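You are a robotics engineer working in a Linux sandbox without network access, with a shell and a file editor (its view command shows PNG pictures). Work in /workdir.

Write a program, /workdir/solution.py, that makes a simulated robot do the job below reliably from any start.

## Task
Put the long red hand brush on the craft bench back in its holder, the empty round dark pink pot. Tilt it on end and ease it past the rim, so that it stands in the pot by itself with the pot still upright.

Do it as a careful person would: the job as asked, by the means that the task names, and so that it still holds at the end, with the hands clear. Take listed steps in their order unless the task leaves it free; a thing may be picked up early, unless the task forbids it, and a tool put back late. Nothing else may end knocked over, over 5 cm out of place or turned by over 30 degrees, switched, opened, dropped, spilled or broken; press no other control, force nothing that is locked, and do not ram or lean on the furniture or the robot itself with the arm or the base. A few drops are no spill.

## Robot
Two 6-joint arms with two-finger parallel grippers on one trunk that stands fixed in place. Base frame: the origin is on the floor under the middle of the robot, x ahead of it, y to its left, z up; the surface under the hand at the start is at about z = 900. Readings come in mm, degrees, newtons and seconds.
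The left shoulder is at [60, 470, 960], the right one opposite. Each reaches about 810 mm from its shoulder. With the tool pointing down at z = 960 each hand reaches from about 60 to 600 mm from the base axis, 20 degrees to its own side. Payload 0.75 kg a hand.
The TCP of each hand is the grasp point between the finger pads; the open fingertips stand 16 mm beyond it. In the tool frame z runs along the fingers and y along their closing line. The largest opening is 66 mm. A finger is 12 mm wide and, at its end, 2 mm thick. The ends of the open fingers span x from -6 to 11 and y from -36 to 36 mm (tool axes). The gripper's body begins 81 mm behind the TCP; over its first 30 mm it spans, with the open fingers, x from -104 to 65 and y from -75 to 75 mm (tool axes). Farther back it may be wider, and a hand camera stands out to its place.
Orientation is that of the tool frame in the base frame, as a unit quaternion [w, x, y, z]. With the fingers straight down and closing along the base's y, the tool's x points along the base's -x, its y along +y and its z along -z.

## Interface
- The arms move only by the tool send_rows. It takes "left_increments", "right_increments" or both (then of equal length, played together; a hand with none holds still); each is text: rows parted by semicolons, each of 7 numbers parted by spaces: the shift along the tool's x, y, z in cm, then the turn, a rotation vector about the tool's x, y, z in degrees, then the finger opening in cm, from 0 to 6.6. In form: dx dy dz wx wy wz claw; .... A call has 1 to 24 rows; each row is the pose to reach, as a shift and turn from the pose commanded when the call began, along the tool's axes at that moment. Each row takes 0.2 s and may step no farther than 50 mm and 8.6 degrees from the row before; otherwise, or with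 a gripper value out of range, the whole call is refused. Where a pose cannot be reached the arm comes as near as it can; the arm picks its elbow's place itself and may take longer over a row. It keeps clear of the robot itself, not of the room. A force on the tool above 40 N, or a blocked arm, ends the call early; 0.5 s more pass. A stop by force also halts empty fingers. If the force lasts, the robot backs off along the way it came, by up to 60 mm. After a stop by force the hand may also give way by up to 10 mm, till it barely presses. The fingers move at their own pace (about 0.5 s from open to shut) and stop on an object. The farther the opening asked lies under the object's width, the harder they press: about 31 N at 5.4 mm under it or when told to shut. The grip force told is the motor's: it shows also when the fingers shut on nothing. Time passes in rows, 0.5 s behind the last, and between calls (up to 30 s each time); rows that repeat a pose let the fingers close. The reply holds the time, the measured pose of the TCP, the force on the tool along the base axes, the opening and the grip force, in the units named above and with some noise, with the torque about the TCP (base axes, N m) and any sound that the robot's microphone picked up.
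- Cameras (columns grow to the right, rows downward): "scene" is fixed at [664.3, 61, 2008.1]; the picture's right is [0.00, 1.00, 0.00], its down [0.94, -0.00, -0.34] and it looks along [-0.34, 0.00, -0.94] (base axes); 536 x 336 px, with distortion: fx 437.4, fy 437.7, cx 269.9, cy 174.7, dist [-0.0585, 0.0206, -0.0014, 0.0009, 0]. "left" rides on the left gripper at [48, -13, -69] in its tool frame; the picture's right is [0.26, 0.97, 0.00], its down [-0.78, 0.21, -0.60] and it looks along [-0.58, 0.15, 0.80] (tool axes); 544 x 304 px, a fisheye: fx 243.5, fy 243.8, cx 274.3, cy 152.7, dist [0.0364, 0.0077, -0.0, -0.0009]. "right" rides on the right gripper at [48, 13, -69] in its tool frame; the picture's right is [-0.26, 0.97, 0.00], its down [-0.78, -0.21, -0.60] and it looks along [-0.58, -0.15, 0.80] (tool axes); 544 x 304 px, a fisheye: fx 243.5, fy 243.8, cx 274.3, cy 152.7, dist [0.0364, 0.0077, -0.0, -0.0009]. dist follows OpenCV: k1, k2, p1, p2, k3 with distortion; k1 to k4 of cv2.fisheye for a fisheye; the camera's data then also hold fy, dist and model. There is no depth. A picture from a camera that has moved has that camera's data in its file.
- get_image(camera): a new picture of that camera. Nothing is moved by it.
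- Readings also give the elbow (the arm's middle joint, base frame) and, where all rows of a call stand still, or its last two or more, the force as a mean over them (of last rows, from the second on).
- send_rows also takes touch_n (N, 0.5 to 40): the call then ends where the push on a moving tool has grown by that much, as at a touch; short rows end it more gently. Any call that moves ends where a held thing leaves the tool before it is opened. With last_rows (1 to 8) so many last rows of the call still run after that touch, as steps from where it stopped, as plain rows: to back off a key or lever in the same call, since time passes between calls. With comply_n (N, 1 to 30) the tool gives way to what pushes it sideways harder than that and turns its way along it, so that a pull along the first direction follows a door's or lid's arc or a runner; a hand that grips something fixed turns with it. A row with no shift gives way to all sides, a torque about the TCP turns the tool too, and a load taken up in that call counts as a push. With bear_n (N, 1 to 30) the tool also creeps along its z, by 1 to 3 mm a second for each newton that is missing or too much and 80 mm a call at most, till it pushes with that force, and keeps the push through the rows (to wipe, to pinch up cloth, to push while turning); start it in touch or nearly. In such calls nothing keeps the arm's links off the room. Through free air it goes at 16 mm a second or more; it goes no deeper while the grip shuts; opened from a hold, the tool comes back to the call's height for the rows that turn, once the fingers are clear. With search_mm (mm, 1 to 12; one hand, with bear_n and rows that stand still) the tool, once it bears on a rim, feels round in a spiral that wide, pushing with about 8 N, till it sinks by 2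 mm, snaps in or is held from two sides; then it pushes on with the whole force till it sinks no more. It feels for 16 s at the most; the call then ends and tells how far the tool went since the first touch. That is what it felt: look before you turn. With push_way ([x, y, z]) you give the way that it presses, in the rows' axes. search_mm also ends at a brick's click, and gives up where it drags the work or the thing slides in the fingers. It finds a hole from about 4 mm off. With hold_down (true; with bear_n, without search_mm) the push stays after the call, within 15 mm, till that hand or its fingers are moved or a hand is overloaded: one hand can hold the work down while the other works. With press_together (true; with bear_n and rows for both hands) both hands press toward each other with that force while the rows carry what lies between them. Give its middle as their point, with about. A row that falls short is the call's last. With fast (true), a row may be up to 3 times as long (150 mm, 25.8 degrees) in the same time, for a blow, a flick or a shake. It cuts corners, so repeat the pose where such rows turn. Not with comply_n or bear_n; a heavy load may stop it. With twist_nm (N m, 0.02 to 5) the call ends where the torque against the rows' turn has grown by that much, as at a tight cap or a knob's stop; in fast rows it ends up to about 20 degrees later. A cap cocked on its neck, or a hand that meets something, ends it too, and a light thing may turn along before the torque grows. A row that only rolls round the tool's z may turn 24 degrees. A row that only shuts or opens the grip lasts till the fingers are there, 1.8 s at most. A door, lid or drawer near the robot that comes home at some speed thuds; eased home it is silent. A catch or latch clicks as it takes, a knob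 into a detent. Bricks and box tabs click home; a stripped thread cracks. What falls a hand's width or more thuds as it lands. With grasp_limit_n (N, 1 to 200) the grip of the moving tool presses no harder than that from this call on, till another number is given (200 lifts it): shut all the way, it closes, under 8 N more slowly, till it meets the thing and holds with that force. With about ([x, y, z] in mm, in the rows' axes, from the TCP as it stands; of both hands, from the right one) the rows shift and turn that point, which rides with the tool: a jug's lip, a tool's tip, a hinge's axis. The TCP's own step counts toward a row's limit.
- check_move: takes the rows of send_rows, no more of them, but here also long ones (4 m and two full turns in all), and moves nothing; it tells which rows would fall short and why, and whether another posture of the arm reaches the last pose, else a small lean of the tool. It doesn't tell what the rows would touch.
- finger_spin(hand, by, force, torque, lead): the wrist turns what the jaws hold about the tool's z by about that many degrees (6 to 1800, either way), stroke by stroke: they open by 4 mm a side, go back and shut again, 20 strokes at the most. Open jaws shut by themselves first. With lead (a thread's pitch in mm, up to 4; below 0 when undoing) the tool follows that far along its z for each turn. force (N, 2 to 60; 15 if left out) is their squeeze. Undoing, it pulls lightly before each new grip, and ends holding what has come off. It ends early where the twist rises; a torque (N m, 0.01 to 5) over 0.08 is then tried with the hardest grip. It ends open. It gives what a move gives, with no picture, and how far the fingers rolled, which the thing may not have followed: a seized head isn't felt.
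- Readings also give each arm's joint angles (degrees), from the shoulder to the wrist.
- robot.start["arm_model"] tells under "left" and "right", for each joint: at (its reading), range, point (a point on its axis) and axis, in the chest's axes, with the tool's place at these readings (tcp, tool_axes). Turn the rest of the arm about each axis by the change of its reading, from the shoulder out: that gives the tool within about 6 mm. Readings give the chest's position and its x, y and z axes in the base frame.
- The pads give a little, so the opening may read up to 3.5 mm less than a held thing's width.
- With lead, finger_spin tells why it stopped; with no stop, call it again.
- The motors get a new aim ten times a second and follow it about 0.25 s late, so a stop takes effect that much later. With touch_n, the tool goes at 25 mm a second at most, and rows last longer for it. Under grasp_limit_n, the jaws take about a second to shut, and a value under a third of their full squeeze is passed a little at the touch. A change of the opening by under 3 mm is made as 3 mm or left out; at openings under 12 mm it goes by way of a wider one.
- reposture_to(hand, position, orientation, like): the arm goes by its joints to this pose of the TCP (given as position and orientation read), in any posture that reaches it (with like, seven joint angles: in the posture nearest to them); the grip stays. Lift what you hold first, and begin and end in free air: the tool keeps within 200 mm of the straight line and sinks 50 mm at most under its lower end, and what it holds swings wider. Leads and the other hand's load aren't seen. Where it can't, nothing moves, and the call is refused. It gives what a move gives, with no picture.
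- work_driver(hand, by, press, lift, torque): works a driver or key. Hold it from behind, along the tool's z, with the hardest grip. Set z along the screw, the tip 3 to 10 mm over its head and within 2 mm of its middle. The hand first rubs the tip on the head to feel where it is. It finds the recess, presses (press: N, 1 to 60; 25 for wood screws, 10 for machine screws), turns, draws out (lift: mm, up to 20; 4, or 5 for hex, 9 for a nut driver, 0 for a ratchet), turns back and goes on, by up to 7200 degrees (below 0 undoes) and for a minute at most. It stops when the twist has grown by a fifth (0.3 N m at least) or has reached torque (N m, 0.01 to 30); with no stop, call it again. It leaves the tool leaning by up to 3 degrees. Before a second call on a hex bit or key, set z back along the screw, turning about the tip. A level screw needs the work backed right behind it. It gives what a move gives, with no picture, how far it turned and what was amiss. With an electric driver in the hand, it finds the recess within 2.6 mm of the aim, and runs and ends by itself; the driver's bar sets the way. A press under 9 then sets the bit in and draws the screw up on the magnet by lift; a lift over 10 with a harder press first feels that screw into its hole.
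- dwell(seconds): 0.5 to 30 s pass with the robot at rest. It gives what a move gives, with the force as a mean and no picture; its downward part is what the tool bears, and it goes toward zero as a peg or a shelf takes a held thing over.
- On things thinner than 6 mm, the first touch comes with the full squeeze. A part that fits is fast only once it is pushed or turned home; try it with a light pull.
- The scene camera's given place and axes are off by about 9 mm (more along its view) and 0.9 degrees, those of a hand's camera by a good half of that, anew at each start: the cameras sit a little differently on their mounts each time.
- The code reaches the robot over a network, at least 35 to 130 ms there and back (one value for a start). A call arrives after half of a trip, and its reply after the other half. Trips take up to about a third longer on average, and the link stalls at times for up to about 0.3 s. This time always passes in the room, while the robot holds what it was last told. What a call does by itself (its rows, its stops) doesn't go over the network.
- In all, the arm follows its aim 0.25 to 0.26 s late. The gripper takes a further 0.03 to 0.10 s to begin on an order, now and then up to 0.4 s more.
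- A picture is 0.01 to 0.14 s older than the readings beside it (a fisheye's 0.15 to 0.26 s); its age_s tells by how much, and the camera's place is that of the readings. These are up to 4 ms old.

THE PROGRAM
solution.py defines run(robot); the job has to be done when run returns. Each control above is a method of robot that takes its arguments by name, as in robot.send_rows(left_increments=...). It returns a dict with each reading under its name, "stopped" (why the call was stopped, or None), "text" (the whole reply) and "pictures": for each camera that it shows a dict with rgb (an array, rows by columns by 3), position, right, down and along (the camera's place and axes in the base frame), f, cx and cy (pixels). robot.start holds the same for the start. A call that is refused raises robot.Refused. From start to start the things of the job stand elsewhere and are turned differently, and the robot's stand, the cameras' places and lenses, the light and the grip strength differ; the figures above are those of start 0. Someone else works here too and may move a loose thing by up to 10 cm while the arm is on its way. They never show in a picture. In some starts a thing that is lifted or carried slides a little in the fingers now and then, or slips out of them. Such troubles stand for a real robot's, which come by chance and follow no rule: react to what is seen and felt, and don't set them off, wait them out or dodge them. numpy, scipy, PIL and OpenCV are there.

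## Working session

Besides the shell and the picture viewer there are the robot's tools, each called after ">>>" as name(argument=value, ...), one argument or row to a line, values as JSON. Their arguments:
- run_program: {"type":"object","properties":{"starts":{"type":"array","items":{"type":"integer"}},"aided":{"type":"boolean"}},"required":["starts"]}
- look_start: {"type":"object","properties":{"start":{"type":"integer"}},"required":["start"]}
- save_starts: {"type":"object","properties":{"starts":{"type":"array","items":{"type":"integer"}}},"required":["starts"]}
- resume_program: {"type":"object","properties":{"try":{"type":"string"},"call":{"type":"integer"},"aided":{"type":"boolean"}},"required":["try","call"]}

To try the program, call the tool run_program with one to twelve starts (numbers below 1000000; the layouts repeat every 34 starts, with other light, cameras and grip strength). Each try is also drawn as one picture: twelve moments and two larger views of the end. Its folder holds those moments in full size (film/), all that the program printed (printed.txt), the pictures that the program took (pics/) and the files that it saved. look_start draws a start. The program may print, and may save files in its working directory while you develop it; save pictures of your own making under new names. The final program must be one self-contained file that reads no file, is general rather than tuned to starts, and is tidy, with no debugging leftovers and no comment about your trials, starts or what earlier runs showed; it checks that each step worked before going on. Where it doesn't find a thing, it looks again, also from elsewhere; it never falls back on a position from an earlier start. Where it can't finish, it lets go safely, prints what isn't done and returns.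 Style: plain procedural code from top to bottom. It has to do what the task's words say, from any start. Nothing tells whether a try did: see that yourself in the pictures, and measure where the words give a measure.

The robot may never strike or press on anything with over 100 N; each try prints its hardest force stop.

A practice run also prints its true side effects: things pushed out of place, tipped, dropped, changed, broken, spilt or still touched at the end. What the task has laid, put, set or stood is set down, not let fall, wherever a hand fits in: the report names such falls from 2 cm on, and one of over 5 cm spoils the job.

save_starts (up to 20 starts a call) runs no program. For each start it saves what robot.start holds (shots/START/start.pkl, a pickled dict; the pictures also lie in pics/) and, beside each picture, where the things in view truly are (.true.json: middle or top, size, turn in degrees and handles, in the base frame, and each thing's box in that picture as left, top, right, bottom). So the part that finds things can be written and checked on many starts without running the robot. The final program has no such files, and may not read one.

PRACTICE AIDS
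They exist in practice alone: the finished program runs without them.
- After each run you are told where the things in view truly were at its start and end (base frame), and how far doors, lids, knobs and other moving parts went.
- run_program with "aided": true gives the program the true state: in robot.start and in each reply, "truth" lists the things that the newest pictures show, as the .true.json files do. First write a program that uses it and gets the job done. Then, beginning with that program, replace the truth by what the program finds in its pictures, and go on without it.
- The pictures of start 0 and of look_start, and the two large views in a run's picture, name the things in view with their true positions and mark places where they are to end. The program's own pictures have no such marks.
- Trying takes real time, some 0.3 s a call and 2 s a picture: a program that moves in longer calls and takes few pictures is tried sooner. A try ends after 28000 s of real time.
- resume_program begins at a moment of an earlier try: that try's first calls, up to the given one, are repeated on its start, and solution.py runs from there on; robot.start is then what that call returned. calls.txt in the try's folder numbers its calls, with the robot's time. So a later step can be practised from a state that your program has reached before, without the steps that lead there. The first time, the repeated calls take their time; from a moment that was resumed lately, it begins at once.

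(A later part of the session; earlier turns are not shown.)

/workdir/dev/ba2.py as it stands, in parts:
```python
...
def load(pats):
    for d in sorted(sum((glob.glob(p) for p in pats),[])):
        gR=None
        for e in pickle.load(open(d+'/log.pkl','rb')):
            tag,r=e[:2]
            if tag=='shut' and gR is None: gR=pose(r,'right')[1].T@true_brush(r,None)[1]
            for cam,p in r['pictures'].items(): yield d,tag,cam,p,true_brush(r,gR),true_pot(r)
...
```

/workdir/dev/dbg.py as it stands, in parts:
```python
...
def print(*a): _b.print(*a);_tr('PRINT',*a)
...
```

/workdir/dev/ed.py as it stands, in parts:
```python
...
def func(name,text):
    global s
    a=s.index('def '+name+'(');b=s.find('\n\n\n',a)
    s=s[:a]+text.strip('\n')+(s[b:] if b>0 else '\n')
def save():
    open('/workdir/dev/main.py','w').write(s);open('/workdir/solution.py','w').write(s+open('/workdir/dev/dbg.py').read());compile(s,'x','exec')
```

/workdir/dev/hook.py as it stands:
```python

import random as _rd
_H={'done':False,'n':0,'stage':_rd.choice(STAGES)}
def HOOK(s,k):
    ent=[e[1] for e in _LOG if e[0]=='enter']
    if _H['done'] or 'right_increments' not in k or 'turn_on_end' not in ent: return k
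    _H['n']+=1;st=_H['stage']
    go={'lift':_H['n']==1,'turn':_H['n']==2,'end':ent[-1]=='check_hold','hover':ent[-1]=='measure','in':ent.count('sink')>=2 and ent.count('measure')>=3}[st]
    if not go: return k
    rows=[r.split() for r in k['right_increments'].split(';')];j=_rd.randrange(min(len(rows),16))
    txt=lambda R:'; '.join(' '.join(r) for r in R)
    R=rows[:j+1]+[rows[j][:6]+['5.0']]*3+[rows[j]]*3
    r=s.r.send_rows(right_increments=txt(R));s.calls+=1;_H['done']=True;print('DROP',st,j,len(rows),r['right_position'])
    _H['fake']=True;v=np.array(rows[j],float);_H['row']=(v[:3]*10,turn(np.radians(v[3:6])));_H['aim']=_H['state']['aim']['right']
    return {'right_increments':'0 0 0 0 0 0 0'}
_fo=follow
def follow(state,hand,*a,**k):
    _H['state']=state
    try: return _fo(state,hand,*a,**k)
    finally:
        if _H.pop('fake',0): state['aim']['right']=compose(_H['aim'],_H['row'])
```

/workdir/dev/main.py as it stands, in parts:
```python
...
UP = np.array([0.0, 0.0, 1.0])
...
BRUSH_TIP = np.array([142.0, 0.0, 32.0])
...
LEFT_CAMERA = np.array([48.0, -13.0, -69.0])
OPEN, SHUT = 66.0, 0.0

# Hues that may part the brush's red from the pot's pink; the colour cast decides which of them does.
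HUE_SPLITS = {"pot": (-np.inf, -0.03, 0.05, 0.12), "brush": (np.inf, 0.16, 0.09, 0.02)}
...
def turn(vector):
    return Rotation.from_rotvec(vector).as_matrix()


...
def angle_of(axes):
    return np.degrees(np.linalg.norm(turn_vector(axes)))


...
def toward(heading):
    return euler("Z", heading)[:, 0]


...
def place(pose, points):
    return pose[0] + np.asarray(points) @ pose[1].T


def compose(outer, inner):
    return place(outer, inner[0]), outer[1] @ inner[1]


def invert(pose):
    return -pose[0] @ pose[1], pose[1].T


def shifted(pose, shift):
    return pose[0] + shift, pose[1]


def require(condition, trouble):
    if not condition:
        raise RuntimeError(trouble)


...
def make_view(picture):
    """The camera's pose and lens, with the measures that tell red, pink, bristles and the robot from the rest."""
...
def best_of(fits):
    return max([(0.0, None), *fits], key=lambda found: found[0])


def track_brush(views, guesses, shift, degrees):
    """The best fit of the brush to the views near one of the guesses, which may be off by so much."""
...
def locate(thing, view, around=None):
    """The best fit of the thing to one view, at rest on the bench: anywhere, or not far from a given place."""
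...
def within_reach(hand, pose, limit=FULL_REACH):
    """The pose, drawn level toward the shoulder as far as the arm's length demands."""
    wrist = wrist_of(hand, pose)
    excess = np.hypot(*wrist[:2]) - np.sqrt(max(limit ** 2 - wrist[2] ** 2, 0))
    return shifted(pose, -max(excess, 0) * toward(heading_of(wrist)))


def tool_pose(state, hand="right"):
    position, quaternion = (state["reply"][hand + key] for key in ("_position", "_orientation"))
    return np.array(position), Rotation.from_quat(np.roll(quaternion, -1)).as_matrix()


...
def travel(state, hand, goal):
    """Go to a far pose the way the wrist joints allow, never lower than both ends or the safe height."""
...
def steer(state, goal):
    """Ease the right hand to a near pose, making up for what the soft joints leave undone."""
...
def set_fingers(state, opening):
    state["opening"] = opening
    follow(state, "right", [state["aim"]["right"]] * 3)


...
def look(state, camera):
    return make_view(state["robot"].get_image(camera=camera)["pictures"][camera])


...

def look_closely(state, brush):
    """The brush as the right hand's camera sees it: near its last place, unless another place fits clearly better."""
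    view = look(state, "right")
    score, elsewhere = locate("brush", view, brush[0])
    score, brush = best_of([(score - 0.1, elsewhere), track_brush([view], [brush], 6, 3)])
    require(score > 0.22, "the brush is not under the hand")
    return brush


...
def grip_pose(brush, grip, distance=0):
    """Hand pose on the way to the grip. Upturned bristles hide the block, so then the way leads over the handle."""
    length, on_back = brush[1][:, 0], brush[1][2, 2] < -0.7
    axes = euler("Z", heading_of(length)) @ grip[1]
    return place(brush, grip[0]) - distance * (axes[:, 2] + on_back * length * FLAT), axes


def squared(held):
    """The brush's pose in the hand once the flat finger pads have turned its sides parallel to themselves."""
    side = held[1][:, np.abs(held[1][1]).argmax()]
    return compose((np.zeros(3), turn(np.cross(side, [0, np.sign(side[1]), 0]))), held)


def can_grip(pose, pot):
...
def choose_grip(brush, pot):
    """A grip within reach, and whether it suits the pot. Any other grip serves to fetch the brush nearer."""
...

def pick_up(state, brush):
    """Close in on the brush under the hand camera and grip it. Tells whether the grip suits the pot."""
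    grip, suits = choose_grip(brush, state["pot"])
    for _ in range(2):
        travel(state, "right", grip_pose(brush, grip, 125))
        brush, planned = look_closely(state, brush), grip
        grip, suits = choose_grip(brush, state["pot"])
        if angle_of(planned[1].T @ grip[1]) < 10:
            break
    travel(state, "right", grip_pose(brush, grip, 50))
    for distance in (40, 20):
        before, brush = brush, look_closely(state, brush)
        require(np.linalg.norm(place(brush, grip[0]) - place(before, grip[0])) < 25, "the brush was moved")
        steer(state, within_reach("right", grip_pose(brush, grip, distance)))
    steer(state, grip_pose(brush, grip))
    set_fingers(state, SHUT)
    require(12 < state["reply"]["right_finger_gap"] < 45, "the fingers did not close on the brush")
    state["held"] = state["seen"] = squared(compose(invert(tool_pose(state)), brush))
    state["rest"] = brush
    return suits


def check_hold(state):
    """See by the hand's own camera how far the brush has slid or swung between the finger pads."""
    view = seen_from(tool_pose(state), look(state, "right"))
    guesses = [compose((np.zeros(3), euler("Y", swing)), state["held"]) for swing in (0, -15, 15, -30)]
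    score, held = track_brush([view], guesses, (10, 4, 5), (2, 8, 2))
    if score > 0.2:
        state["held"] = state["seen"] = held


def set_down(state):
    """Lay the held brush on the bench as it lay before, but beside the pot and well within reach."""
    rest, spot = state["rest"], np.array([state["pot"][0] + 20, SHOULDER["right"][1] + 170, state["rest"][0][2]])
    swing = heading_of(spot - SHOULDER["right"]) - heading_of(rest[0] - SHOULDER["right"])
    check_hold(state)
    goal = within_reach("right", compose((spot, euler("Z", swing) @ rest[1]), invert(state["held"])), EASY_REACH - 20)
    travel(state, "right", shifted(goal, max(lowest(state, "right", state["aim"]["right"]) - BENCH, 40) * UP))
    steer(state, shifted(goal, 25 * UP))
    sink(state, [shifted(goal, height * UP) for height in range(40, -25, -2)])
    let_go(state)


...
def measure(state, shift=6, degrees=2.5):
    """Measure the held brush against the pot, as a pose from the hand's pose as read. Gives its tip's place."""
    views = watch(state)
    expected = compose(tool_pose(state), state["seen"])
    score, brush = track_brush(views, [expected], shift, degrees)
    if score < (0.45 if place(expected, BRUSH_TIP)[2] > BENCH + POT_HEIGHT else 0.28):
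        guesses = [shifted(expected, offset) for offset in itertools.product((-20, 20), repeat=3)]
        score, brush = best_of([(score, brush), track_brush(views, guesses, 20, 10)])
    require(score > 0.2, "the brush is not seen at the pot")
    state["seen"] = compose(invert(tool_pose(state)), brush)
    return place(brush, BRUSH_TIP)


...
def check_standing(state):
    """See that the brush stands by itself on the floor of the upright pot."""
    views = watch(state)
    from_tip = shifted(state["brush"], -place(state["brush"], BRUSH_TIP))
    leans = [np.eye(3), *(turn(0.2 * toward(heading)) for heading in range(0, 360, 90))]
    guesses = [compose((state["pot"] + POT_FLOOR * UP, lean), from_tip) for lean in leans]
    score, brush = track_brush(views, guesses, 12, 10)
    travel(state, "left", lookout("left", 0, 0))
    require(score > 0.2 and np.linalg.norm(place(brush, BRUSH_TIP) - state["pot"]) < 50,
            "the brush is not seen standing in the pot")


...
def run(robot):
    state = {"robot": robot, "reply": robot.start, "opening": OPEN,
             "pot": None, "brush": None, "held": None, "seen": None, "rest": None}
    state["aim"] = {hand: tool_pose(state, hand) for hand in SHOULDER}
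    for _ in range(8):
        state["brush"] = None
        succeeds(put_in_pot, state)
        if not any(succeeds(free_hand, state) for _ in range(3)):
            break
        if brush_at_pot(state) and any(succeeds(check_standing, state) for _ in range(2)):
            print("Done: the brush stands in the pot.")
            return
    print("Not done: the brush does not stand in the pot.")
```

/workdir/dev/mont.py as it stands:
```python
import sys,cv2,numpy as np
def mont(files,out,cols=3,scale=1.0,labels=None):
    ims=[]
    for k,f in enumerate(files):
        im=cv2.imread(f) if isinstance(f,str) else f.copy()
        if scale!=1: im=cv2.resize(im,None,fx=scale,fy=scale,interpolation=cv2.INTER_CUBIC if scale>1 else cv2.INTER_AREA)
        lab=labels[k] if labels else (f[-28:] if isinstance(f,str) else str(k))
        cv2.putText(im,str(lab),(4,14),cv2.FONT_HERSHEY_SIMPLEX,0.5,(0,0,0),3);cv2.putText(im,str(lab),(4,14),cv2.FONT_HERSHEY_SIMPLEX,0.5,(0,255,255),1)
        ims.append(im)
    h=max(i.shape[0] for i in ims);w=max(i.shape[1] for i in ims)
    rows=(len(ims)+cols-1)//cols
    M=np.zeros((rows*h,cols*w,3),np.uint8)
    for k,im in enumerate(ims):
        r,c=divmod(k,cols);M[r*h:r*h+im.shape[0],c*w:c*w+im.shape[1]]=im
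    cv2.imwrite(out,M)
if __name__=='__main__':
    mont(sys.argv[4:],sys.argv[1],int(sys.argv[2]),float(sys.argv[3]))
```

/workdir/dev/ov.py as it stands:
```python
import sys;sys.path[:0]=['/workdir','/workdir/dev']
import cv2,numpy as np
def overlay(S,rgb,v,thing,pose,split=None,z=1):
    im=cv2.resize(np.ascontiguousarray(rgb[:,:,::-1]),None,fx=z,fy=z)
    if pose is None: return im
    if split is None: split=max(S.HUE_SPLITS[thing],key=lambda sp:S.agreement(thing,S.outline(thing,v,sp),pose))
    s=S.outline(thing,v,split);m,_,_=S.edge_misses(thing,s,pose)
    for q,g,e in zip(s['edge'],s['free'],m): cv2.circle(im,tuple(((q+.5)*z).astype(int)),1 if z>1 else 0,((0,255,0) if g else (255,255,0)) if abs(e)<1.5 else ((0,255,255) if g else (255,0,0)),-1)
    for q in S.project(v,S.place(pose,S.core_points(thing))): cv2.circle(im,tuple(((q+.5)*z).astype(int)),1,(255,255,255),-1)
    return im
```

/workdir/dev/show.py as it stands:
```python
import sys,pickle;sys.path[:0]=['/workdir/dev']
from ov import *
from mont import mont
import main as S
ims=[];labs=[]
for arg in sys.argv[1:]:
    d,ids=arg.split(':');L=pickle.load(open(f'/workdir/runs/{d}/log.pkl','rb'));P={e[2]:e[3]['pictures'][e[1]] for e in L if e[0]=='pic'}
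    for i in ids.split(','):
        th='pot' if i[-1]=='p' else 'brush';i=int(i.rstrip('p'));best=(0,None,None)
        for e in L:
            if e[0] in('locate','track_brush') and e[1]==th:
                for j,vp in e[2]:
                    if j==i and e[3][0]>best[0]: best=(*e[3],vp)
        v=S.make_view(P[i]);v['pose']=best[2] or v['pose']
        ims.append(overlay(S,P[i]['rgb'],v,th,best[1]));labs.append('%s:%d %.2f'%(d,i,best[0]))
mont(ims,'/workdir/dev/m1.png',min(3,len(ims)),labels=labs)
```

>>> run_program(
  starts=[2,5,6,8,20,30,33,13],
  aided=true,
)

```text
start 2: the program ran to its end; ended at 184 s after 121 calls; force stops 0; side effects: none; picture: runs/019_start2/film.png
truly, at the start (base frame, mm): hand brush middle [545.0, -191.0, 939.0], turned -109.0 degrees; pen pot middle [450.0, 100.0, 955.0], turned 180.0 degrees; paint dauber middle [430.0, 300.0, 955.0], turned 180.0 degrees
truly, at the end (base frame, mm): hand brush middle [444.0, 93.0, 1046.0], turned -149.0 degrees; pen pot middle [450.0, 100.0, 955.0], turned 180.0 degrees; paint dauber middle [430.0, 300.0, 955.0], turned 180.0 degrees; blunt yellow pencil middle [643.0, 12.0, 903.0], turned -90.0 degrees; blunt green pencil middle [642.0, -18.0, 903.0], turned -90.0 degrees; wedding card middle [635.0, 380.0, 900.0], turned -89.0 degrees
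truly, parts that move: stamp drawer slides from 0 (shut) to 396 (open) mm: 0 at the start, 0 to 0 on the way, 0 at the end; shavings tray slides from 0 (shut) to 70 (open) mm: 0 at the start, 0 to 0 on the way, 0 at the end; sharpener crank turns from 0 (shut) to 360 (open) degrees: 0 at the start, 0 to 0 on the way, 0 at the end; embossing mill crank turns from 0 (shut) to 720 (open) degrees: 0 at the start, 0 to 0 on the way, 0 at the end; embossing mill bed slides from 0 (shut) to 220 (open) mm: 0 at the start, 0 to 0 on the way, 0 at the end
TILT -40 20 20 0
Done: the brush stands in the pot.

start 5: the program ran to its end; ended at 114 s after 65 calls; force stops 0; side effects: none; picture: runs/019_start5/film.png
truly, at the start (base frame, mm): hand brush middle [417.0, -217.0, 939.0], turned -83.0 degrees; pen pot middle [500.0, 50.0, 955.0], turned -180.0 degrees; paint dauber middle [480.0, 250.0, 955.0], turned 180.0 degrees
truly, at the end (base frame, mm): hand brush middle [417.0, -217.0, 939.0], turned -83.0 degrees; pen pot middle [500.0, 50.0, 955.0], turned -180.0 degrees; invoice card middle [700.0, -310.0, 900.0], turned -90.0 degrees; paint dauber middle [480.0, 250.0, 955.0], turned 180.0 degrees; parcel label middle [700.0, -480.0, 900.0], turned -90.0 degrees; blunt green pencil middle [693.0, -68.0, 903.0], turned -90.0 degrees; stamp drawer middle [581.0, -350.0, 696.0], slid to 0.0 (shut 0.0, open 396.0); blunt yellow pencil middle [693.0, -38.0, 903.0], turned -90.0 degrees
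truly, parts that move: stamp drawer slides from 0 (shut) to 396 (open) mm: 0 at the start, 0 to 0 on the way, 0 at the end
TILT 60 -30 -20 180
Trouble: the brush is not under the hand
Trouble: the brush is not under the hand
Trouble: the brush is not under the hand
Trouble: the brush is not under the hand
Trouble: the brush is not under the hand
Trouble: the brush is not under the hand
Trouble: the brush is not under the hand
Trouble: the brush is not under the hand
Not done: the brush does not stand in the pot.

start 6: the program ran to its end; ended at 180 s after 109 calls; force stops 0; side effects: none; picture: runs/019_start6/film.png
truly, at the start (base frame, mm): hand brush middle [508.0, -346.0, 939.0], turned 79.0 degrees; pen pot middle [450.0, 100.0, 955.0], turned -180.0 degrees; paint dauber middle [430.0, 300.0, 955.0], turned 180.0 degrees
truly, at the end (base frame, mm): hand brush middle [445.0, 94.0, 1046.0], turned -158.0 degrees; pen pot middle [450.0, 100.0, 955.0], turned -180.0 degrees; paint dauber middle [430.0, 300.0, 955.0], turned 180.0 degrees; blunt yellow pencil middle [643.0, 12.0, 903.0], turned -90.0 degrees; blunt green pencil middle [643.0, -18.0, 903.0], turned -90.0 degrees; wedding card middle [635.0, 380.0, 900.0], turned -89.0 degrees
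truly, parts that move: stamp drawer slides from 0 (shut) to 396 (open) mm: 0 at the start, 0 to 0 on the way, 0 at the end; shavings tray slides from 0 (shut) to 70 (open) mm: 0 at the start, 0 to 0 on the way, 0 at the end; sharpener crank turns from 0 (shut) to 360 (open) degrees: 0 at the start, 0 to 0 on the way, 0 at the end; embossing mill crank turns from 0 (shut) to 720 (open) degrees: 0 at the start, 0 to 0 on the way, 0 at the end; embossing mill bed slides from 0 (shut) to 220 (open) mm: 0 at the start, 0 to 0 on the way, 0 at the end
TILT 90 0 20 180
Done: the brush stands in the pot.

start 8: the program ran to its end; ended at 182 s after 86 calls; force stops 0; side effects: none; picture: runs/019_start8/film.png
truly, at the start (base frame, mm): hand brush middle [511.0, -216.0, 939.0], turned 94.0 degrees; pen pot middle [450.0, 50.0, 955.0], turned 180.0 degrees; paint dauber middle [430.0, 250.0, 955.0], turned 180.0 degrees
truly, at the end (base frame, mm): hand brush middle [511.0, -216.0, 939.0], turned 94.0 degrees; pen pot middle [450.0, 50.0, 955.0], turned 180.0 degrees; invoice card middle [650.0, -310.0, 900.0], turned -90.0 degrees; blunt green pencil middle [642.0, -68.0, 903.0], turned -90.0 degrees; blunt yellow pencil middle [642.0, -38.0, 903.0], turned -90.0 degrees; parcel label middle [650.0, -480.0, 900.0], turned -90.0 degrees; paint dauber middle [430.0, 250.0, 955.0], turned 180.0 degrees; stamp drawer middle [531.0, -350.0, 696.0], slid to 0.0 (shut 0.0, open 396.0); shavings tray middle [871.0, -140.0, 923.0], slid to 0.0 (shut 0.0, open 70.0); sharpener crank middle [915.0, -207.0, 968.0], turned to 0.0 degrees (shut 0.0, open 360.0); ink pad middle [910.0, -340.0, 908.0], turned -90.0 degrees; embossing mill crank middle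 [857.0, -4.0, 995.0], turned to 0.0 degrees (shut 0.0, open 720.0)
truly, parts that move: stamp drawer slides from 0 (shut) to 396 (open) mm: 0 at the start, 0 to 0 on the way, 0 at the end; shavings tray slides from 0 (shut) to 70 (open) mm: 0 at the start, 0 to 0 on the way, 0 at the end; sharpener crank turns from 0 (shut) to 360 (open) degrees: 0 at the start, 0 to 0 on the way, 0 at the end; embossing mill crank turns from 0 (shut) to 720 (open) degrees: 0 at the start, 0 to 0 on the way, 0 at the end; embossing mill bed slides from 0 (shut) to 220 (open) mm: 0 at the start, 0 to 0 on the way, 0 at the end
TILT 0 -35 -16 0
Trouble: the brush is not under the hand
Trouble: the brush is not under the hand
Trouble: the brush is not under the hand
Trouble: the brush is not under the hand
Trouble: the brush is not under the hand
Trouble: the brush is not under the hand
Trouble: the brush is not under the hand
Trouble: the brush is not under the hand
Not done: the brush does not stand in the pot.

start 20: the program ran to its end; ended at 179 s after 122 calls; force stops 0; side effects: none; picture: runs/019_start20/film.png
truly, at the start (base frame, mm): hand brush middle [356.0, -167.0, 939.0], turned 95.0 degrees; pen pot middle [450.0, 100.0, 955.0], turned 180.0 degrees; paint dauber middle [430.0, 300.0, 955.0], turned 180.0 degrees
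truly, at the end (base frame, mm): hand brush middle [446.0, 110.0, 1046.0], turned 126.0 degrees; pen pot middle [450.0, 100.0, 955.0], turned -180.0 degrees; paint dauber middle [430.0, 300.0, 955.0], turned 180.0 degrees; blunt yellow pencil middle [643.0, 12.0, 903.0], turned -90.0 degrees; blunt green pencil middle [642.0, -18.0, 903.0], turned -90.0 degrees; wedding card middle [635.0, 380.0, 900.0], turned -89.0 degrees
truly, parts that move: stamp drawer slides from 0 (shut) to 396 (open) mm: 0 at the start, 0 to 0 on the way, 0 at the end; shavings tray slides from 0 (shut) to 70 (open) mm: 0 at the start, 0 to 0 on the way, 0 at the end; embossing mill bed slides from 0 (shut) to 220 (open) mm: 0 at the start, 0 to 0 on the way, 0 at the end; embossing mill crank turns from 0 (shut) to 720 (open) degrees: 0 at the start, 0 to 0 on the way, 0 at the end
TILT 60 20 20 180
Done: the brush stands in the pot.

start 30: the program ran to its end; ended at 184 s after 119 calls; force stops 0; side effects: none; picture: runs/019_start30/film.png
truly, at the start (base frame, mm): hand brush middle [464.0, -224.0, 939.0], turned 154.0 degrees; pen pot middle [450.0, 100.0, 955.0], turned -180.0 degrees; paint dauber middle [430.0, 300.0, 955.0], turned 180.0 degrees
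truly, at the end (base frame, mm): hand brush middle [446.0, 102.0, 1046.0], turned 113.0 degrees; pen pot middle [450.0, 100.0, 955.0], turned -180.0 degrees; paint dauber middle [430.0, 300.0, 955.0], turned 180.0 degrees; blunt yellow pencil middle [643.0, 12.0, 903.0], turned -90.0 degrees; blunt green pencil middle [643.0, -18.0, 903.0], turned -90.0 degrees; wedding card middle [635.0, 380.0, 900.0], turned -89.0 degrees
truly, parts that move: stamp drawer slides from 0 (shut) to 396 (open) mm: 0 at the start, 0 to 0 on the way, 0 at the end; shavings tray slides from 0 (shut) to 70 (open) mm: 0 at the start, 0 to 0 on the way, 0 at the end; sharpener crank turns from 0 (shut) to 360 (open) degrees: 0 at the start, 0 to 0 on the way, 0 at the end; embossing mill bed slides from 0 (shut) to 220 (open) mm: 0 at the start, 0 to 0 on the way, 0 at the end; embossing mill crank turns from 0 (shut) to 720 (open) degrees: 0 at the start, 0 to 0 on the way, 0 at the end
TILT 30 -35 20 180
Done: the brush stands in the pot.

start 33: the program ran to its end; ended at 652 s after 377 calls; force stops 0; side effects: none; picture: runs/019_start33/film.png
truly, at the start (base frame, mm): hand brush middle [534.0, -118.0, 939.0], turned -178.0 degrees; pen pot middle [450.0, 100.0, 955.0], turned -180.0 degrees; paint dauber middle [430.0, 300.0, 955.0], turned 180.0 degrees; wedding card middle [635.0, 380.0, 900.0], turned -89.0 degrees; box of staples middle [455.0, -710.0, 831.0], turned -89.0 degrees; parcel label middle [650.0, -430.0, 900.0], turned -90.0 degrees
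truly, at the end (base frame, mm): hand brush middle [451.0, 94.0, 1046.0], turned -42.0 degrees; pen pot middle [450.0, 100.0, 955.0], turned -180.0 degrees; paint dauber middle [430.0, 300.0, 955.0], turned 180.0 degrees; blunt green pencil middle [643.0, -18.0, 903.0], turned -90.0 degrees; blunt yellow pencil middle [643.0, 12.0, 903.0], turned -90.0 degrees; wedding card middle [635.0, 380.0, 900.0], turned -89.0 degrees
truly, parts that move: embossing mill bed slides from 0 (shut) to 220 (open) mm: 0 at the start, 0 to 0 on the way, 0 at the end; stamp drawer slides from 0 (shut) to 396 (open) mm: 0 at the start, 0 to 0 on the way, 0 at the end; embossing mill crank turns from 0 (shut) to 720 (open) degrees: 0 at the start, 0 to 0 on the way, 0 at the end; shavings tray slides from 0 (shut) to 70 (open) mm: 0 at the start, 0 to 0 on the way, 0 at the end; sharpener crank turns from 0 (shut) to 360 (open) degrees: 0 at the start, 0 to 0 on the way, 0 at the end
TILT 30 -35 -20 180
Trouble: the brush is not seen at the pot
Trouble: the brush is not seen at the pot
Trouble: the brush is not seen at the pot
Trouble: the brush slipped out of the fingers
Trouble: the brush slipped out of the fingers
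Done: the brush stands in the pot.

start 13: the program ran to its end; ended at 206 s after 136 calls; force stops 0; side effects: none; picture: runs/019_start13/film.png
truly, at the start (base frame, mm): hand brush middle [520.0, -252.0, 939.0], turned 97.0 degrees; pen pot middle [450.0, 100.0, 955.0], turned -180.0 degrees; paint dauber middle [430.0, 300.0, 955.0], turned 180.0 degrees; wedding card middle [635.0, 380.0, 900.0], turned -89.0 degrees; box of staples middle [455.0, -710.0, 831.0], turned -89.0 degrees; parcel label middle [650.0, -430.0, 900.0], turned -90.0 degrees
truly, at the end (base frame, mm): hand brush middle [443.0, 110.0, 1046.0], turned 123.0 degrees; pen pot middle [450.0, 100.0, 955.0], turned -180.0 degrees; paint dauber middle [430.0, 300.0, 955.0], turned 180.0 degrees; blunt yellow pencil middle [643.0, 12.0, 903.0], turned -90.0 degrees; blunt green pencil middle [643.0, -18.0, 903.0], turned -90.0 degrees; wedding card middle [635.0, 380.0, 900.0], turned -89.0 degrees
truly, parts that move: stamp drawer slides from 0 (shut) to 396 (open) mm: 0 at the start, 0 to 0 on the way, 0 at the end; shavings tray slides from 0 (shut) to 70 (open) mm: 0 at the start, 0 to 0 on the way, 0 at the end; sharpener crank turns from 0 (shut) to 360 (open) degrees: 0 at the start, 0 to 0 on the way, 0 at the end; embossing mill bed slides from 0 (shut) to 220 (open) mm: 0 at the start, 0 to 0 on the way, 0 at the end; embossing mill crank turns from 0 (shut) to 720 (open) degrees: 0 at the start, 0 to 0 on the way, 0 at the end
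TILT -40 0 -16 0
Done: the brush stands in the pot.
```

```bash
cd /workdir; for s in 5 8; do echo == $s; grep -E 'PRINT|pic|< (search|sink|locate)|track' runs/019_start$s/trace.txt | sed -n 4,17p | cut -c1-110; done; for s in 20 30 33 13; do echo == $s; python - <<E
import pickle
st='';o=[]
for e in pickle.load(open('runs/019_start$s/log.pkl','rb')):
    if e[0]=='enter':
        st=e[1]
        if st=='search' and o: break
    if e[0]=='track_brush' and st=='check_hold':
        from scipy.spatial.transform import Rotation as R
        o.append('HOLD %.2f %s'%(e[3][0],R.from_matrix(e[3][1][1]).as_euler('ZYX',degrees=True).round() if e[3][1] else None))
    if e[0]=='move' and (e[2]['right_finger_gap']<60 or st=='let_go'):
        b=[t for t in e[2]['truth'] if t['name']=='hand brush'][0];o.append('%s:%d/%d/%d'%(st[0],e[2]['right_position'][2]-900,b['centre'][2]-900,b['tilt']))
print(*o)
E
done; python dev/show.py 019_start5:2,3,4 019_start8:2,3,4
```

```text
== 5
   0.7 pic 1 scene
   0.7 < locate brush 0.93 [414, -210, 896][-84, 1, 0]
   0.7 < search  [414, -210, 896][-84, 1, 0]
   0.7 > pick_up
   0.7 PRINT TILT 60 -30 -20 180
  10.0 pic 2 right
  10.0 < locate brush 0.47 [421, -224, 902][-85, 0, -1]
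  10.0 < track_brush  0.47 [420, -218, 901][-85, 0, -1]
  13.1 pic 3 right
  13.1 < locate brush 0.29 [491, -85, 930][66, -8, 0]
  13.1 < track_brush  0.19 [419, -215, 899][-85, 0, -2]
  13.1 PRINT Trouble: the brush is not under the hand
  19.5 pic 4 scene
  19.5 < locate pot 0.78 [500, 54, 904][0, 0, -1]
== 8
   0.8 pic 1 scene
   0.8 < locate brush 0.92 [496, -221, 898][94, 0, 0]
   0.8 < search  [496, -221, 898][94, 0, 0]
   0.8 > pick_up
   0.8 PRINT TILT 0 -35 -16 0
   9.4 pic 2 right
   9.4 < locate brush 0.50 [511, -240, 893][94, 3, 3]
   9.4 < track_brush  0.58 [511, -229, 892][94, 4, 2]
  13.0 pic 3 right
  13.0 < locate brush 0.19 [470, -171, 911][109, -8, 0]
  13.0 < track_brush  0.08 [504, -222, 889][94, 4, 5]
  13.0 PRINT Trouble: the brush is not under the hand
  18.0 pic 4 scene
  18.0 < locate pot 0.81 [432, 44, 900][0, 0, -1]
== 20
p:54/39/2 p:64/50/3 p:77/63/2 p:80/65/2 HOLD 0.40 [   1.  -18. -180.] c:92/78/24 c:83/69/24 c:75/61/24 c:75/61/24 c:75/61/24 s:71/57/24 s:67/52/24 s:64/48/23 s:61/46/23 s:54/40/24 s:51/37/23 s:50/37/23 s:51/37/23 s:51/37/23 l:51/18/90 l:51/18/90 l:125/18/90 l:174/18/90
== 30
p:62/39/1 p:68/44/3 p:87/63/1 HOLD 0.58 [  -2.   31. -180.] c:100/75/27 c:91/66/27 c:85/60/27 c:85/59/27 c:84/59/27 s:82/57/27 s:77/52/27 s:71/46/27 s:67/42/27 s:64/37/27 s:62/35/27 s:61/34/26 s:61/34/26 s:61/34/27 l:54/18/89 l:54/18/90 l:128/18/90 l:175/18/90
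== 33
p:51/39/2 p:61/49/1 p:65/53/1 p:76/64/2 HOLD 0.41 [   2.   35. -179.] c:87/79/21 c:80/73/23 c:81/74/23 s:81/74/23 s:79/72/23 s:76/69/23 s:72/64/23 s:65/57/23 s:58/50/23 s:52/45/23 s:48/39/23 s:47/39/23 s:48/39/24 s:47/39/23 l:48/38/24 l:47/35/35 l:130/18/90 l:171/18/90
== 13
p:53/39/10 p:64/49/9 p:69/54/9 p:76/62/10 p:81/67/11 HOLD 0.53 [-180.   -3. -179.] c:91/73/10 c:83/66/9 c:78/61/10 s:73/56/10 s:68/50/10 s:61/44/10 s:55/39/8 s:54/39/8 s:52/40/9 s:48/41/13 s:42/42/20 s:36/41/25 s:35/41/24 s:35/41/24 s:35/41/24 l:25/18/90 l:25/18/90 l:112/18/90 l:189/18/90
```

View /workdir/dev/m1.png

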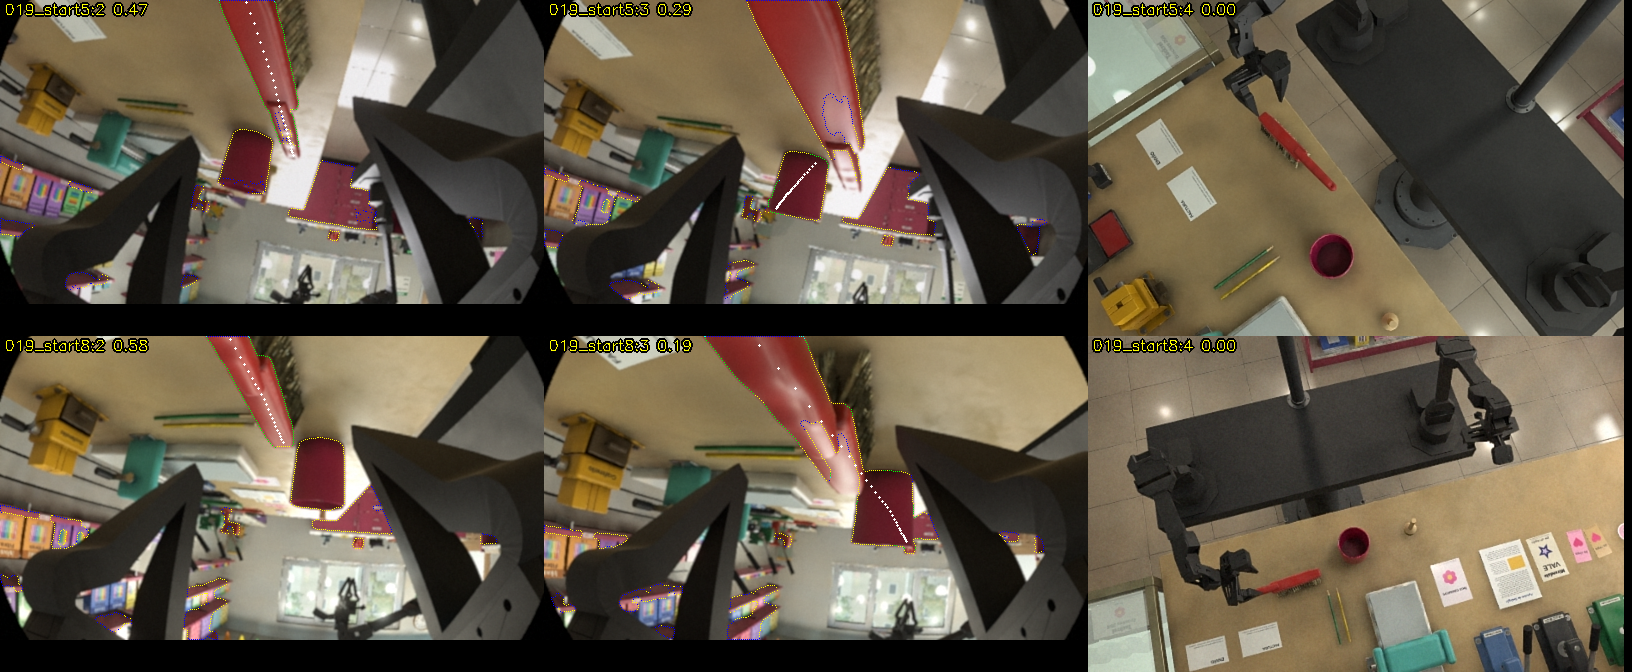

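```bash
cd /workdir; python - <<'E'
import sys;sys.path.insert(0,'dev');from ed import *
func('squared','''
def squared(held):
    """The brush's pose in the hand once the flat finger pads have turned its handle parallel to themselves."""
    side = held[1][:, np.abs(held[1][1]).argmax()]
    return compose((np.zeros(3), turn(np.cross(side, [0, np.sign(side[1]), 0]))), held)
''')
func('look_closely','''
def look_closely(state, brush, least):
    """The brush as the right hand's camera sees it: near its last place, unless another place fits clearly better.

    A faint fit, as under glare, only confirms the last place.
    """
    view = look(state, "right")
    score, elsewhere = locate("brush", view, brush[0])
    score, seen = best_of([(score - 0.1, elsewhere), track_brush([view], [brush], 6, 3)])
    require(score > least, "the brush is not under the hand")
    return seen if score > FAIR_FIT else brush
''')
func('pick_up','''
def pick_up(state, brush):
    """Close in on the brush under the hand camera and grip it. Tells whether the grip suits the pot."""
    grip, suits = choose_grip(brush, state["pot"])
    for _ in range(2):
        travel(state, "right", grip_pose(brush, grip, 125))
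        brush, planned = look_closely(state, brush, FAIR_FIT), grip
        grip, suits = choose_grip(brush, state["pot"])
        if angle_of(planned[1].T @ grip[1]) < 10:
            break
    travel(state, "right", grip_pose(brush, grip, 50))
    for distance in (40, 20):
        before, brush = brush, look_closely(state, brush, FAINT_FIT)
        require(np.linalg.norm(place(brush, grip[0]) - place(before, grip[0])) < 25, "the brush was moved")
        steer(state, within_reach("right", grip_pose(brush, grip, distance)))
    steer(state, grip_pose(brush, grip))
    set_fingers(state, SHUT)
    gap, held = state["reply"]["right_finger_gap"], compose(invert(tool_pose(state)), brush)
    require(12 < gap < 45, "the fingers did not close on the brush")
    state["held"] = state["seen"] = squared(held) if gap < 28 else held
    state["rest"] = brush
    return suits
''')
rep('OPEN, SHUT = 66.0, 0.0\n','OPEN, SHUT = 66.0, 0.0\nFAINT_FIT, FAIR_FIT = 0.05, 0.2\n')
rep('''    if score > 0.2:
        state["held"]''','''    if score > FAIR_FIT:
        state["held"]''')
rep('require(score > 0.2, "the brush is not seen at the pot")','require(score > FAIR_FIT, "the brush is not seen at the pot")')
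rep('require(score > 0.2 and','require(score > FAIR_FIT and')
rep('range(40, -25, -2)','range(40, -14, -2)')
save()
E
grep -E 'PRINT|pic|< (search|sink|measure)|track|> (meas|check_h)' runs/019_start33/trace.txt | sed -n 20,70p | cut -c1-110
```

```text
  52.3 > pick_up
  62.5 pic 7 right
  62.5 < track_brush  0.66 [497, -269, 930][172, 1, -89]
  65.8 pic 8 right
  65.8 < track_brush  0.62 [493, -267, 926][172, 2, -90]
  68.8 pic 9 right
  68.8 < track_brush  0.62 [492, -267, 926][172, 2, -90]
  78.3 < pick_up  True
  89.7 > check_hold
  89.7 pic 10 right
  89.7 < track_brush  0.39 [-39, -60, 9][178, -8, 90]
  95.2 > measure
  98.8 pic 11 left
 106.2 pic 12 left
 106.2 < track_brush  0.19 [426, 120, 1202][172, 89, -132]
 106.2 < track_brush  0.18 [425, 119, 1202][166, 89, -140]
 106.2 PRINT Trouble: the brush is not seen at the pot
 122.4 > check_hold
 122.4 pic 13 right
 122.4 < track_brush  0.38 [-39, -59, 8][178, -8, 89]
 141.8 < sink  True
 150.4 pic 14 scene
 150.4 < search  [462, 94, 901][0, -1, -1]
 150.4 pic 15 scene
 150.4 pic 16 right
 161.5 pic 17 scene
 161.5 < search  [474, -302, 918][172, 0, -90]
 161.5 > pick_up
 167.9 pic 18 right
 167.9 < track_brush  0.66 [466, -302, 929][171, 1, -89]
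 170.9 pic 19 right
 170.9 < track_brush  0.65 [463, -301, 928][170, 0, -90]
 175.9 pic 20 right
 175.9 < track_brush  0.62 [461, -300, 928][171, 1, -91]
 186.7 < pick_up  True
 198.5 > check_hold
 198.5 pic 21 right
 198.5 < track_brush  0.48 [-39, -60, 20][177, -9, 89]
 204.0 > measure
 207.7 pic 22 left
 215.1 pic 23 left
 215.1 < track_brush  0.34 [430, 123, 1200][165, 88, -141]
 215.1 < track_brush  0.34 [429, 122, 1201][162, 88, -145]
 215.1 < measure  [442.7, 98.5, 1057.6]
 224.8 > measure
 225.8 pic 24 left
 233.3 pic 25 left
 233.3 < track_brush  0.18 [419, 126, 1177][-30, 89, 20]
 233.3 < track_brush  0.12 [417, 119, 1150][-56, 80, -11]
 233.3 PRINT Trouble: the brush is not seen at the pot
 251.2 > check_hold
```

```bash
cd /workdir; python dev/show.py 019_start33:11,12,24,25; for d in runs/01[4589]_*; do n=$(grep -c 'not seen' $d/trace.txt); [ $n -gt 0 ] && echo $d $n; done
```

```text
runs/019_start33 3
```

View /workdir/dev/m1.png

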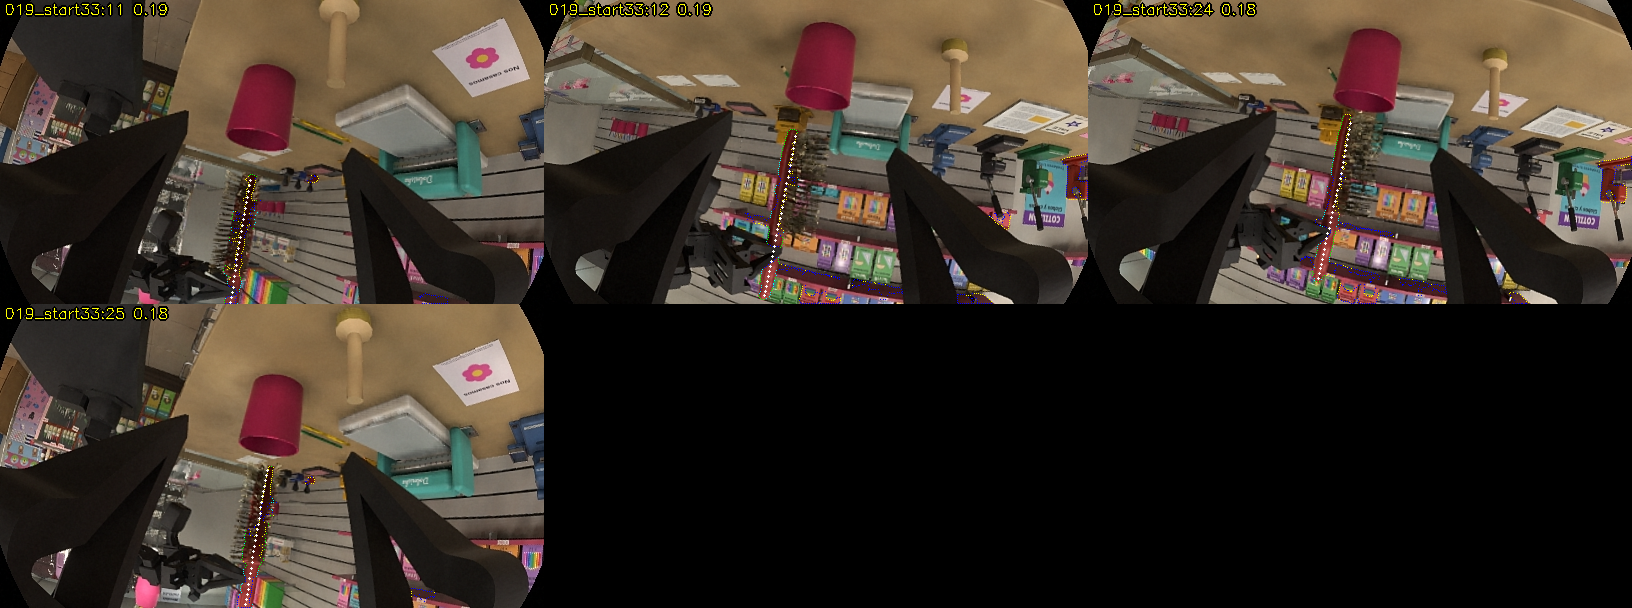

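```bash
cd /workdir/dev; cat > t4.py <<'E'
import os;os.environ['OMP_NUM_THREADS']=os.environ['OPENBLAS_NUM_THREADS']='1'
from acc import *
out=[];true=[]
for d in sorted(glob.glob('/workdir/runs/01[2345789]_*')):
    L=pickle.load(open(d+'/log.pkl','rb'));P={e[2]:e[3]['pictures'][e[1]] for e in L if e[0]=='pic'};st='';first=None;done=False
    for e in L:
        if e[0]=='enter': st=e[1]
        if e[0]=='track_brush' and st=='measure' and first is None: first=e
        if e[0]=='track_brush' and st=='check_standing': true.append(round(e[3][0],2))
        if e[0]=='measure' and not done and first[3][1] is not None:
            done=True;pot=e[1][0];views=[{**make_view(P[i]),'pose':p} for i,p in first[2]];b=first[3][1]
            ft=shifted(b,-place(b,BRUSH_TIP));leans=[np.eye(3), *(turn(0.2 * toward(h)) for h in range(0, 360, 90))]
            s,f=track_brush(views,[compose((pot+4*UP,l),ft) for l in leans],12,10)
            out.append((round(float(s),2),round(np.linalg.norm(place(f,BRUSH_TIP)-pot)) if f else None))
print(sorted(out,key=lambda o:-o[0])[:25]);print(np.sort(true))
E
time python t4.py
```

```text
[(0.29, 48), (0.26, 48), (0.25, 38), (0.25, 45), (0.25, 39), (0.25, 48), (0.25, 41), (0.25, 51), (0.25, 36), (0.24, 48), (0.24, 43), (0.24, 54), (0.24, 37), (0.23, 41), (0.23, 35), (0.23, 64), (0.22, 30), (0.22, 41), (0.22, 29), (0.22, 34), (0.22, 43), (0.22, 62), (0.21, 38), (0.21, 60), (0.21, 50)]
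[0.37 0.38 0.39 0.4  0.4  0.4  0.4  0.41 0.42 0.42 0.42 0.42 0.42 0.43 0.43 0.43 0.43 0.43 0.44 0.44 0.44 0.44 0.44 0.44 0.44 0.44 0.44 0.45 0.45 0.45 0.45 0.45 0.45 0.46 0.46 0.46 0.46 0.46 0.46
 0.47 0.47 0.47 0.47 0.47 0.48 0.48 0.48 0.48 0.49 0.49 0.49 0.49 0.49 0.49 0.49 0.49 0.5  0.51]
real	2m27.436s
user	2m24.077s
sys	0m0.749s
```

```bash
cd /workdir; python - <<'E'
import sys;sys.path.insert(0,'dev');from ed import *
rep('require(score > FAIR_FIT, "the brush is not seen at the pot")','require(score > WEAK_FIT, "the brush is not seen at the pot")')
rep('FAINT_FIT, FAIR_FIT = 0.05, 0.2','FAINT_FIT, WEAK_FIT, FAIR_FIT = 0.05, 0.15, 0.2')
rep('''        state["brush"] = None
''','')
save()
E
(cat dev/main.py dev/dbg.py; echo "STAGES=['lift','lift','turn','turn','end','hover']"; cat dev/hook.py) > solution.py
```

```text
(no output)
```

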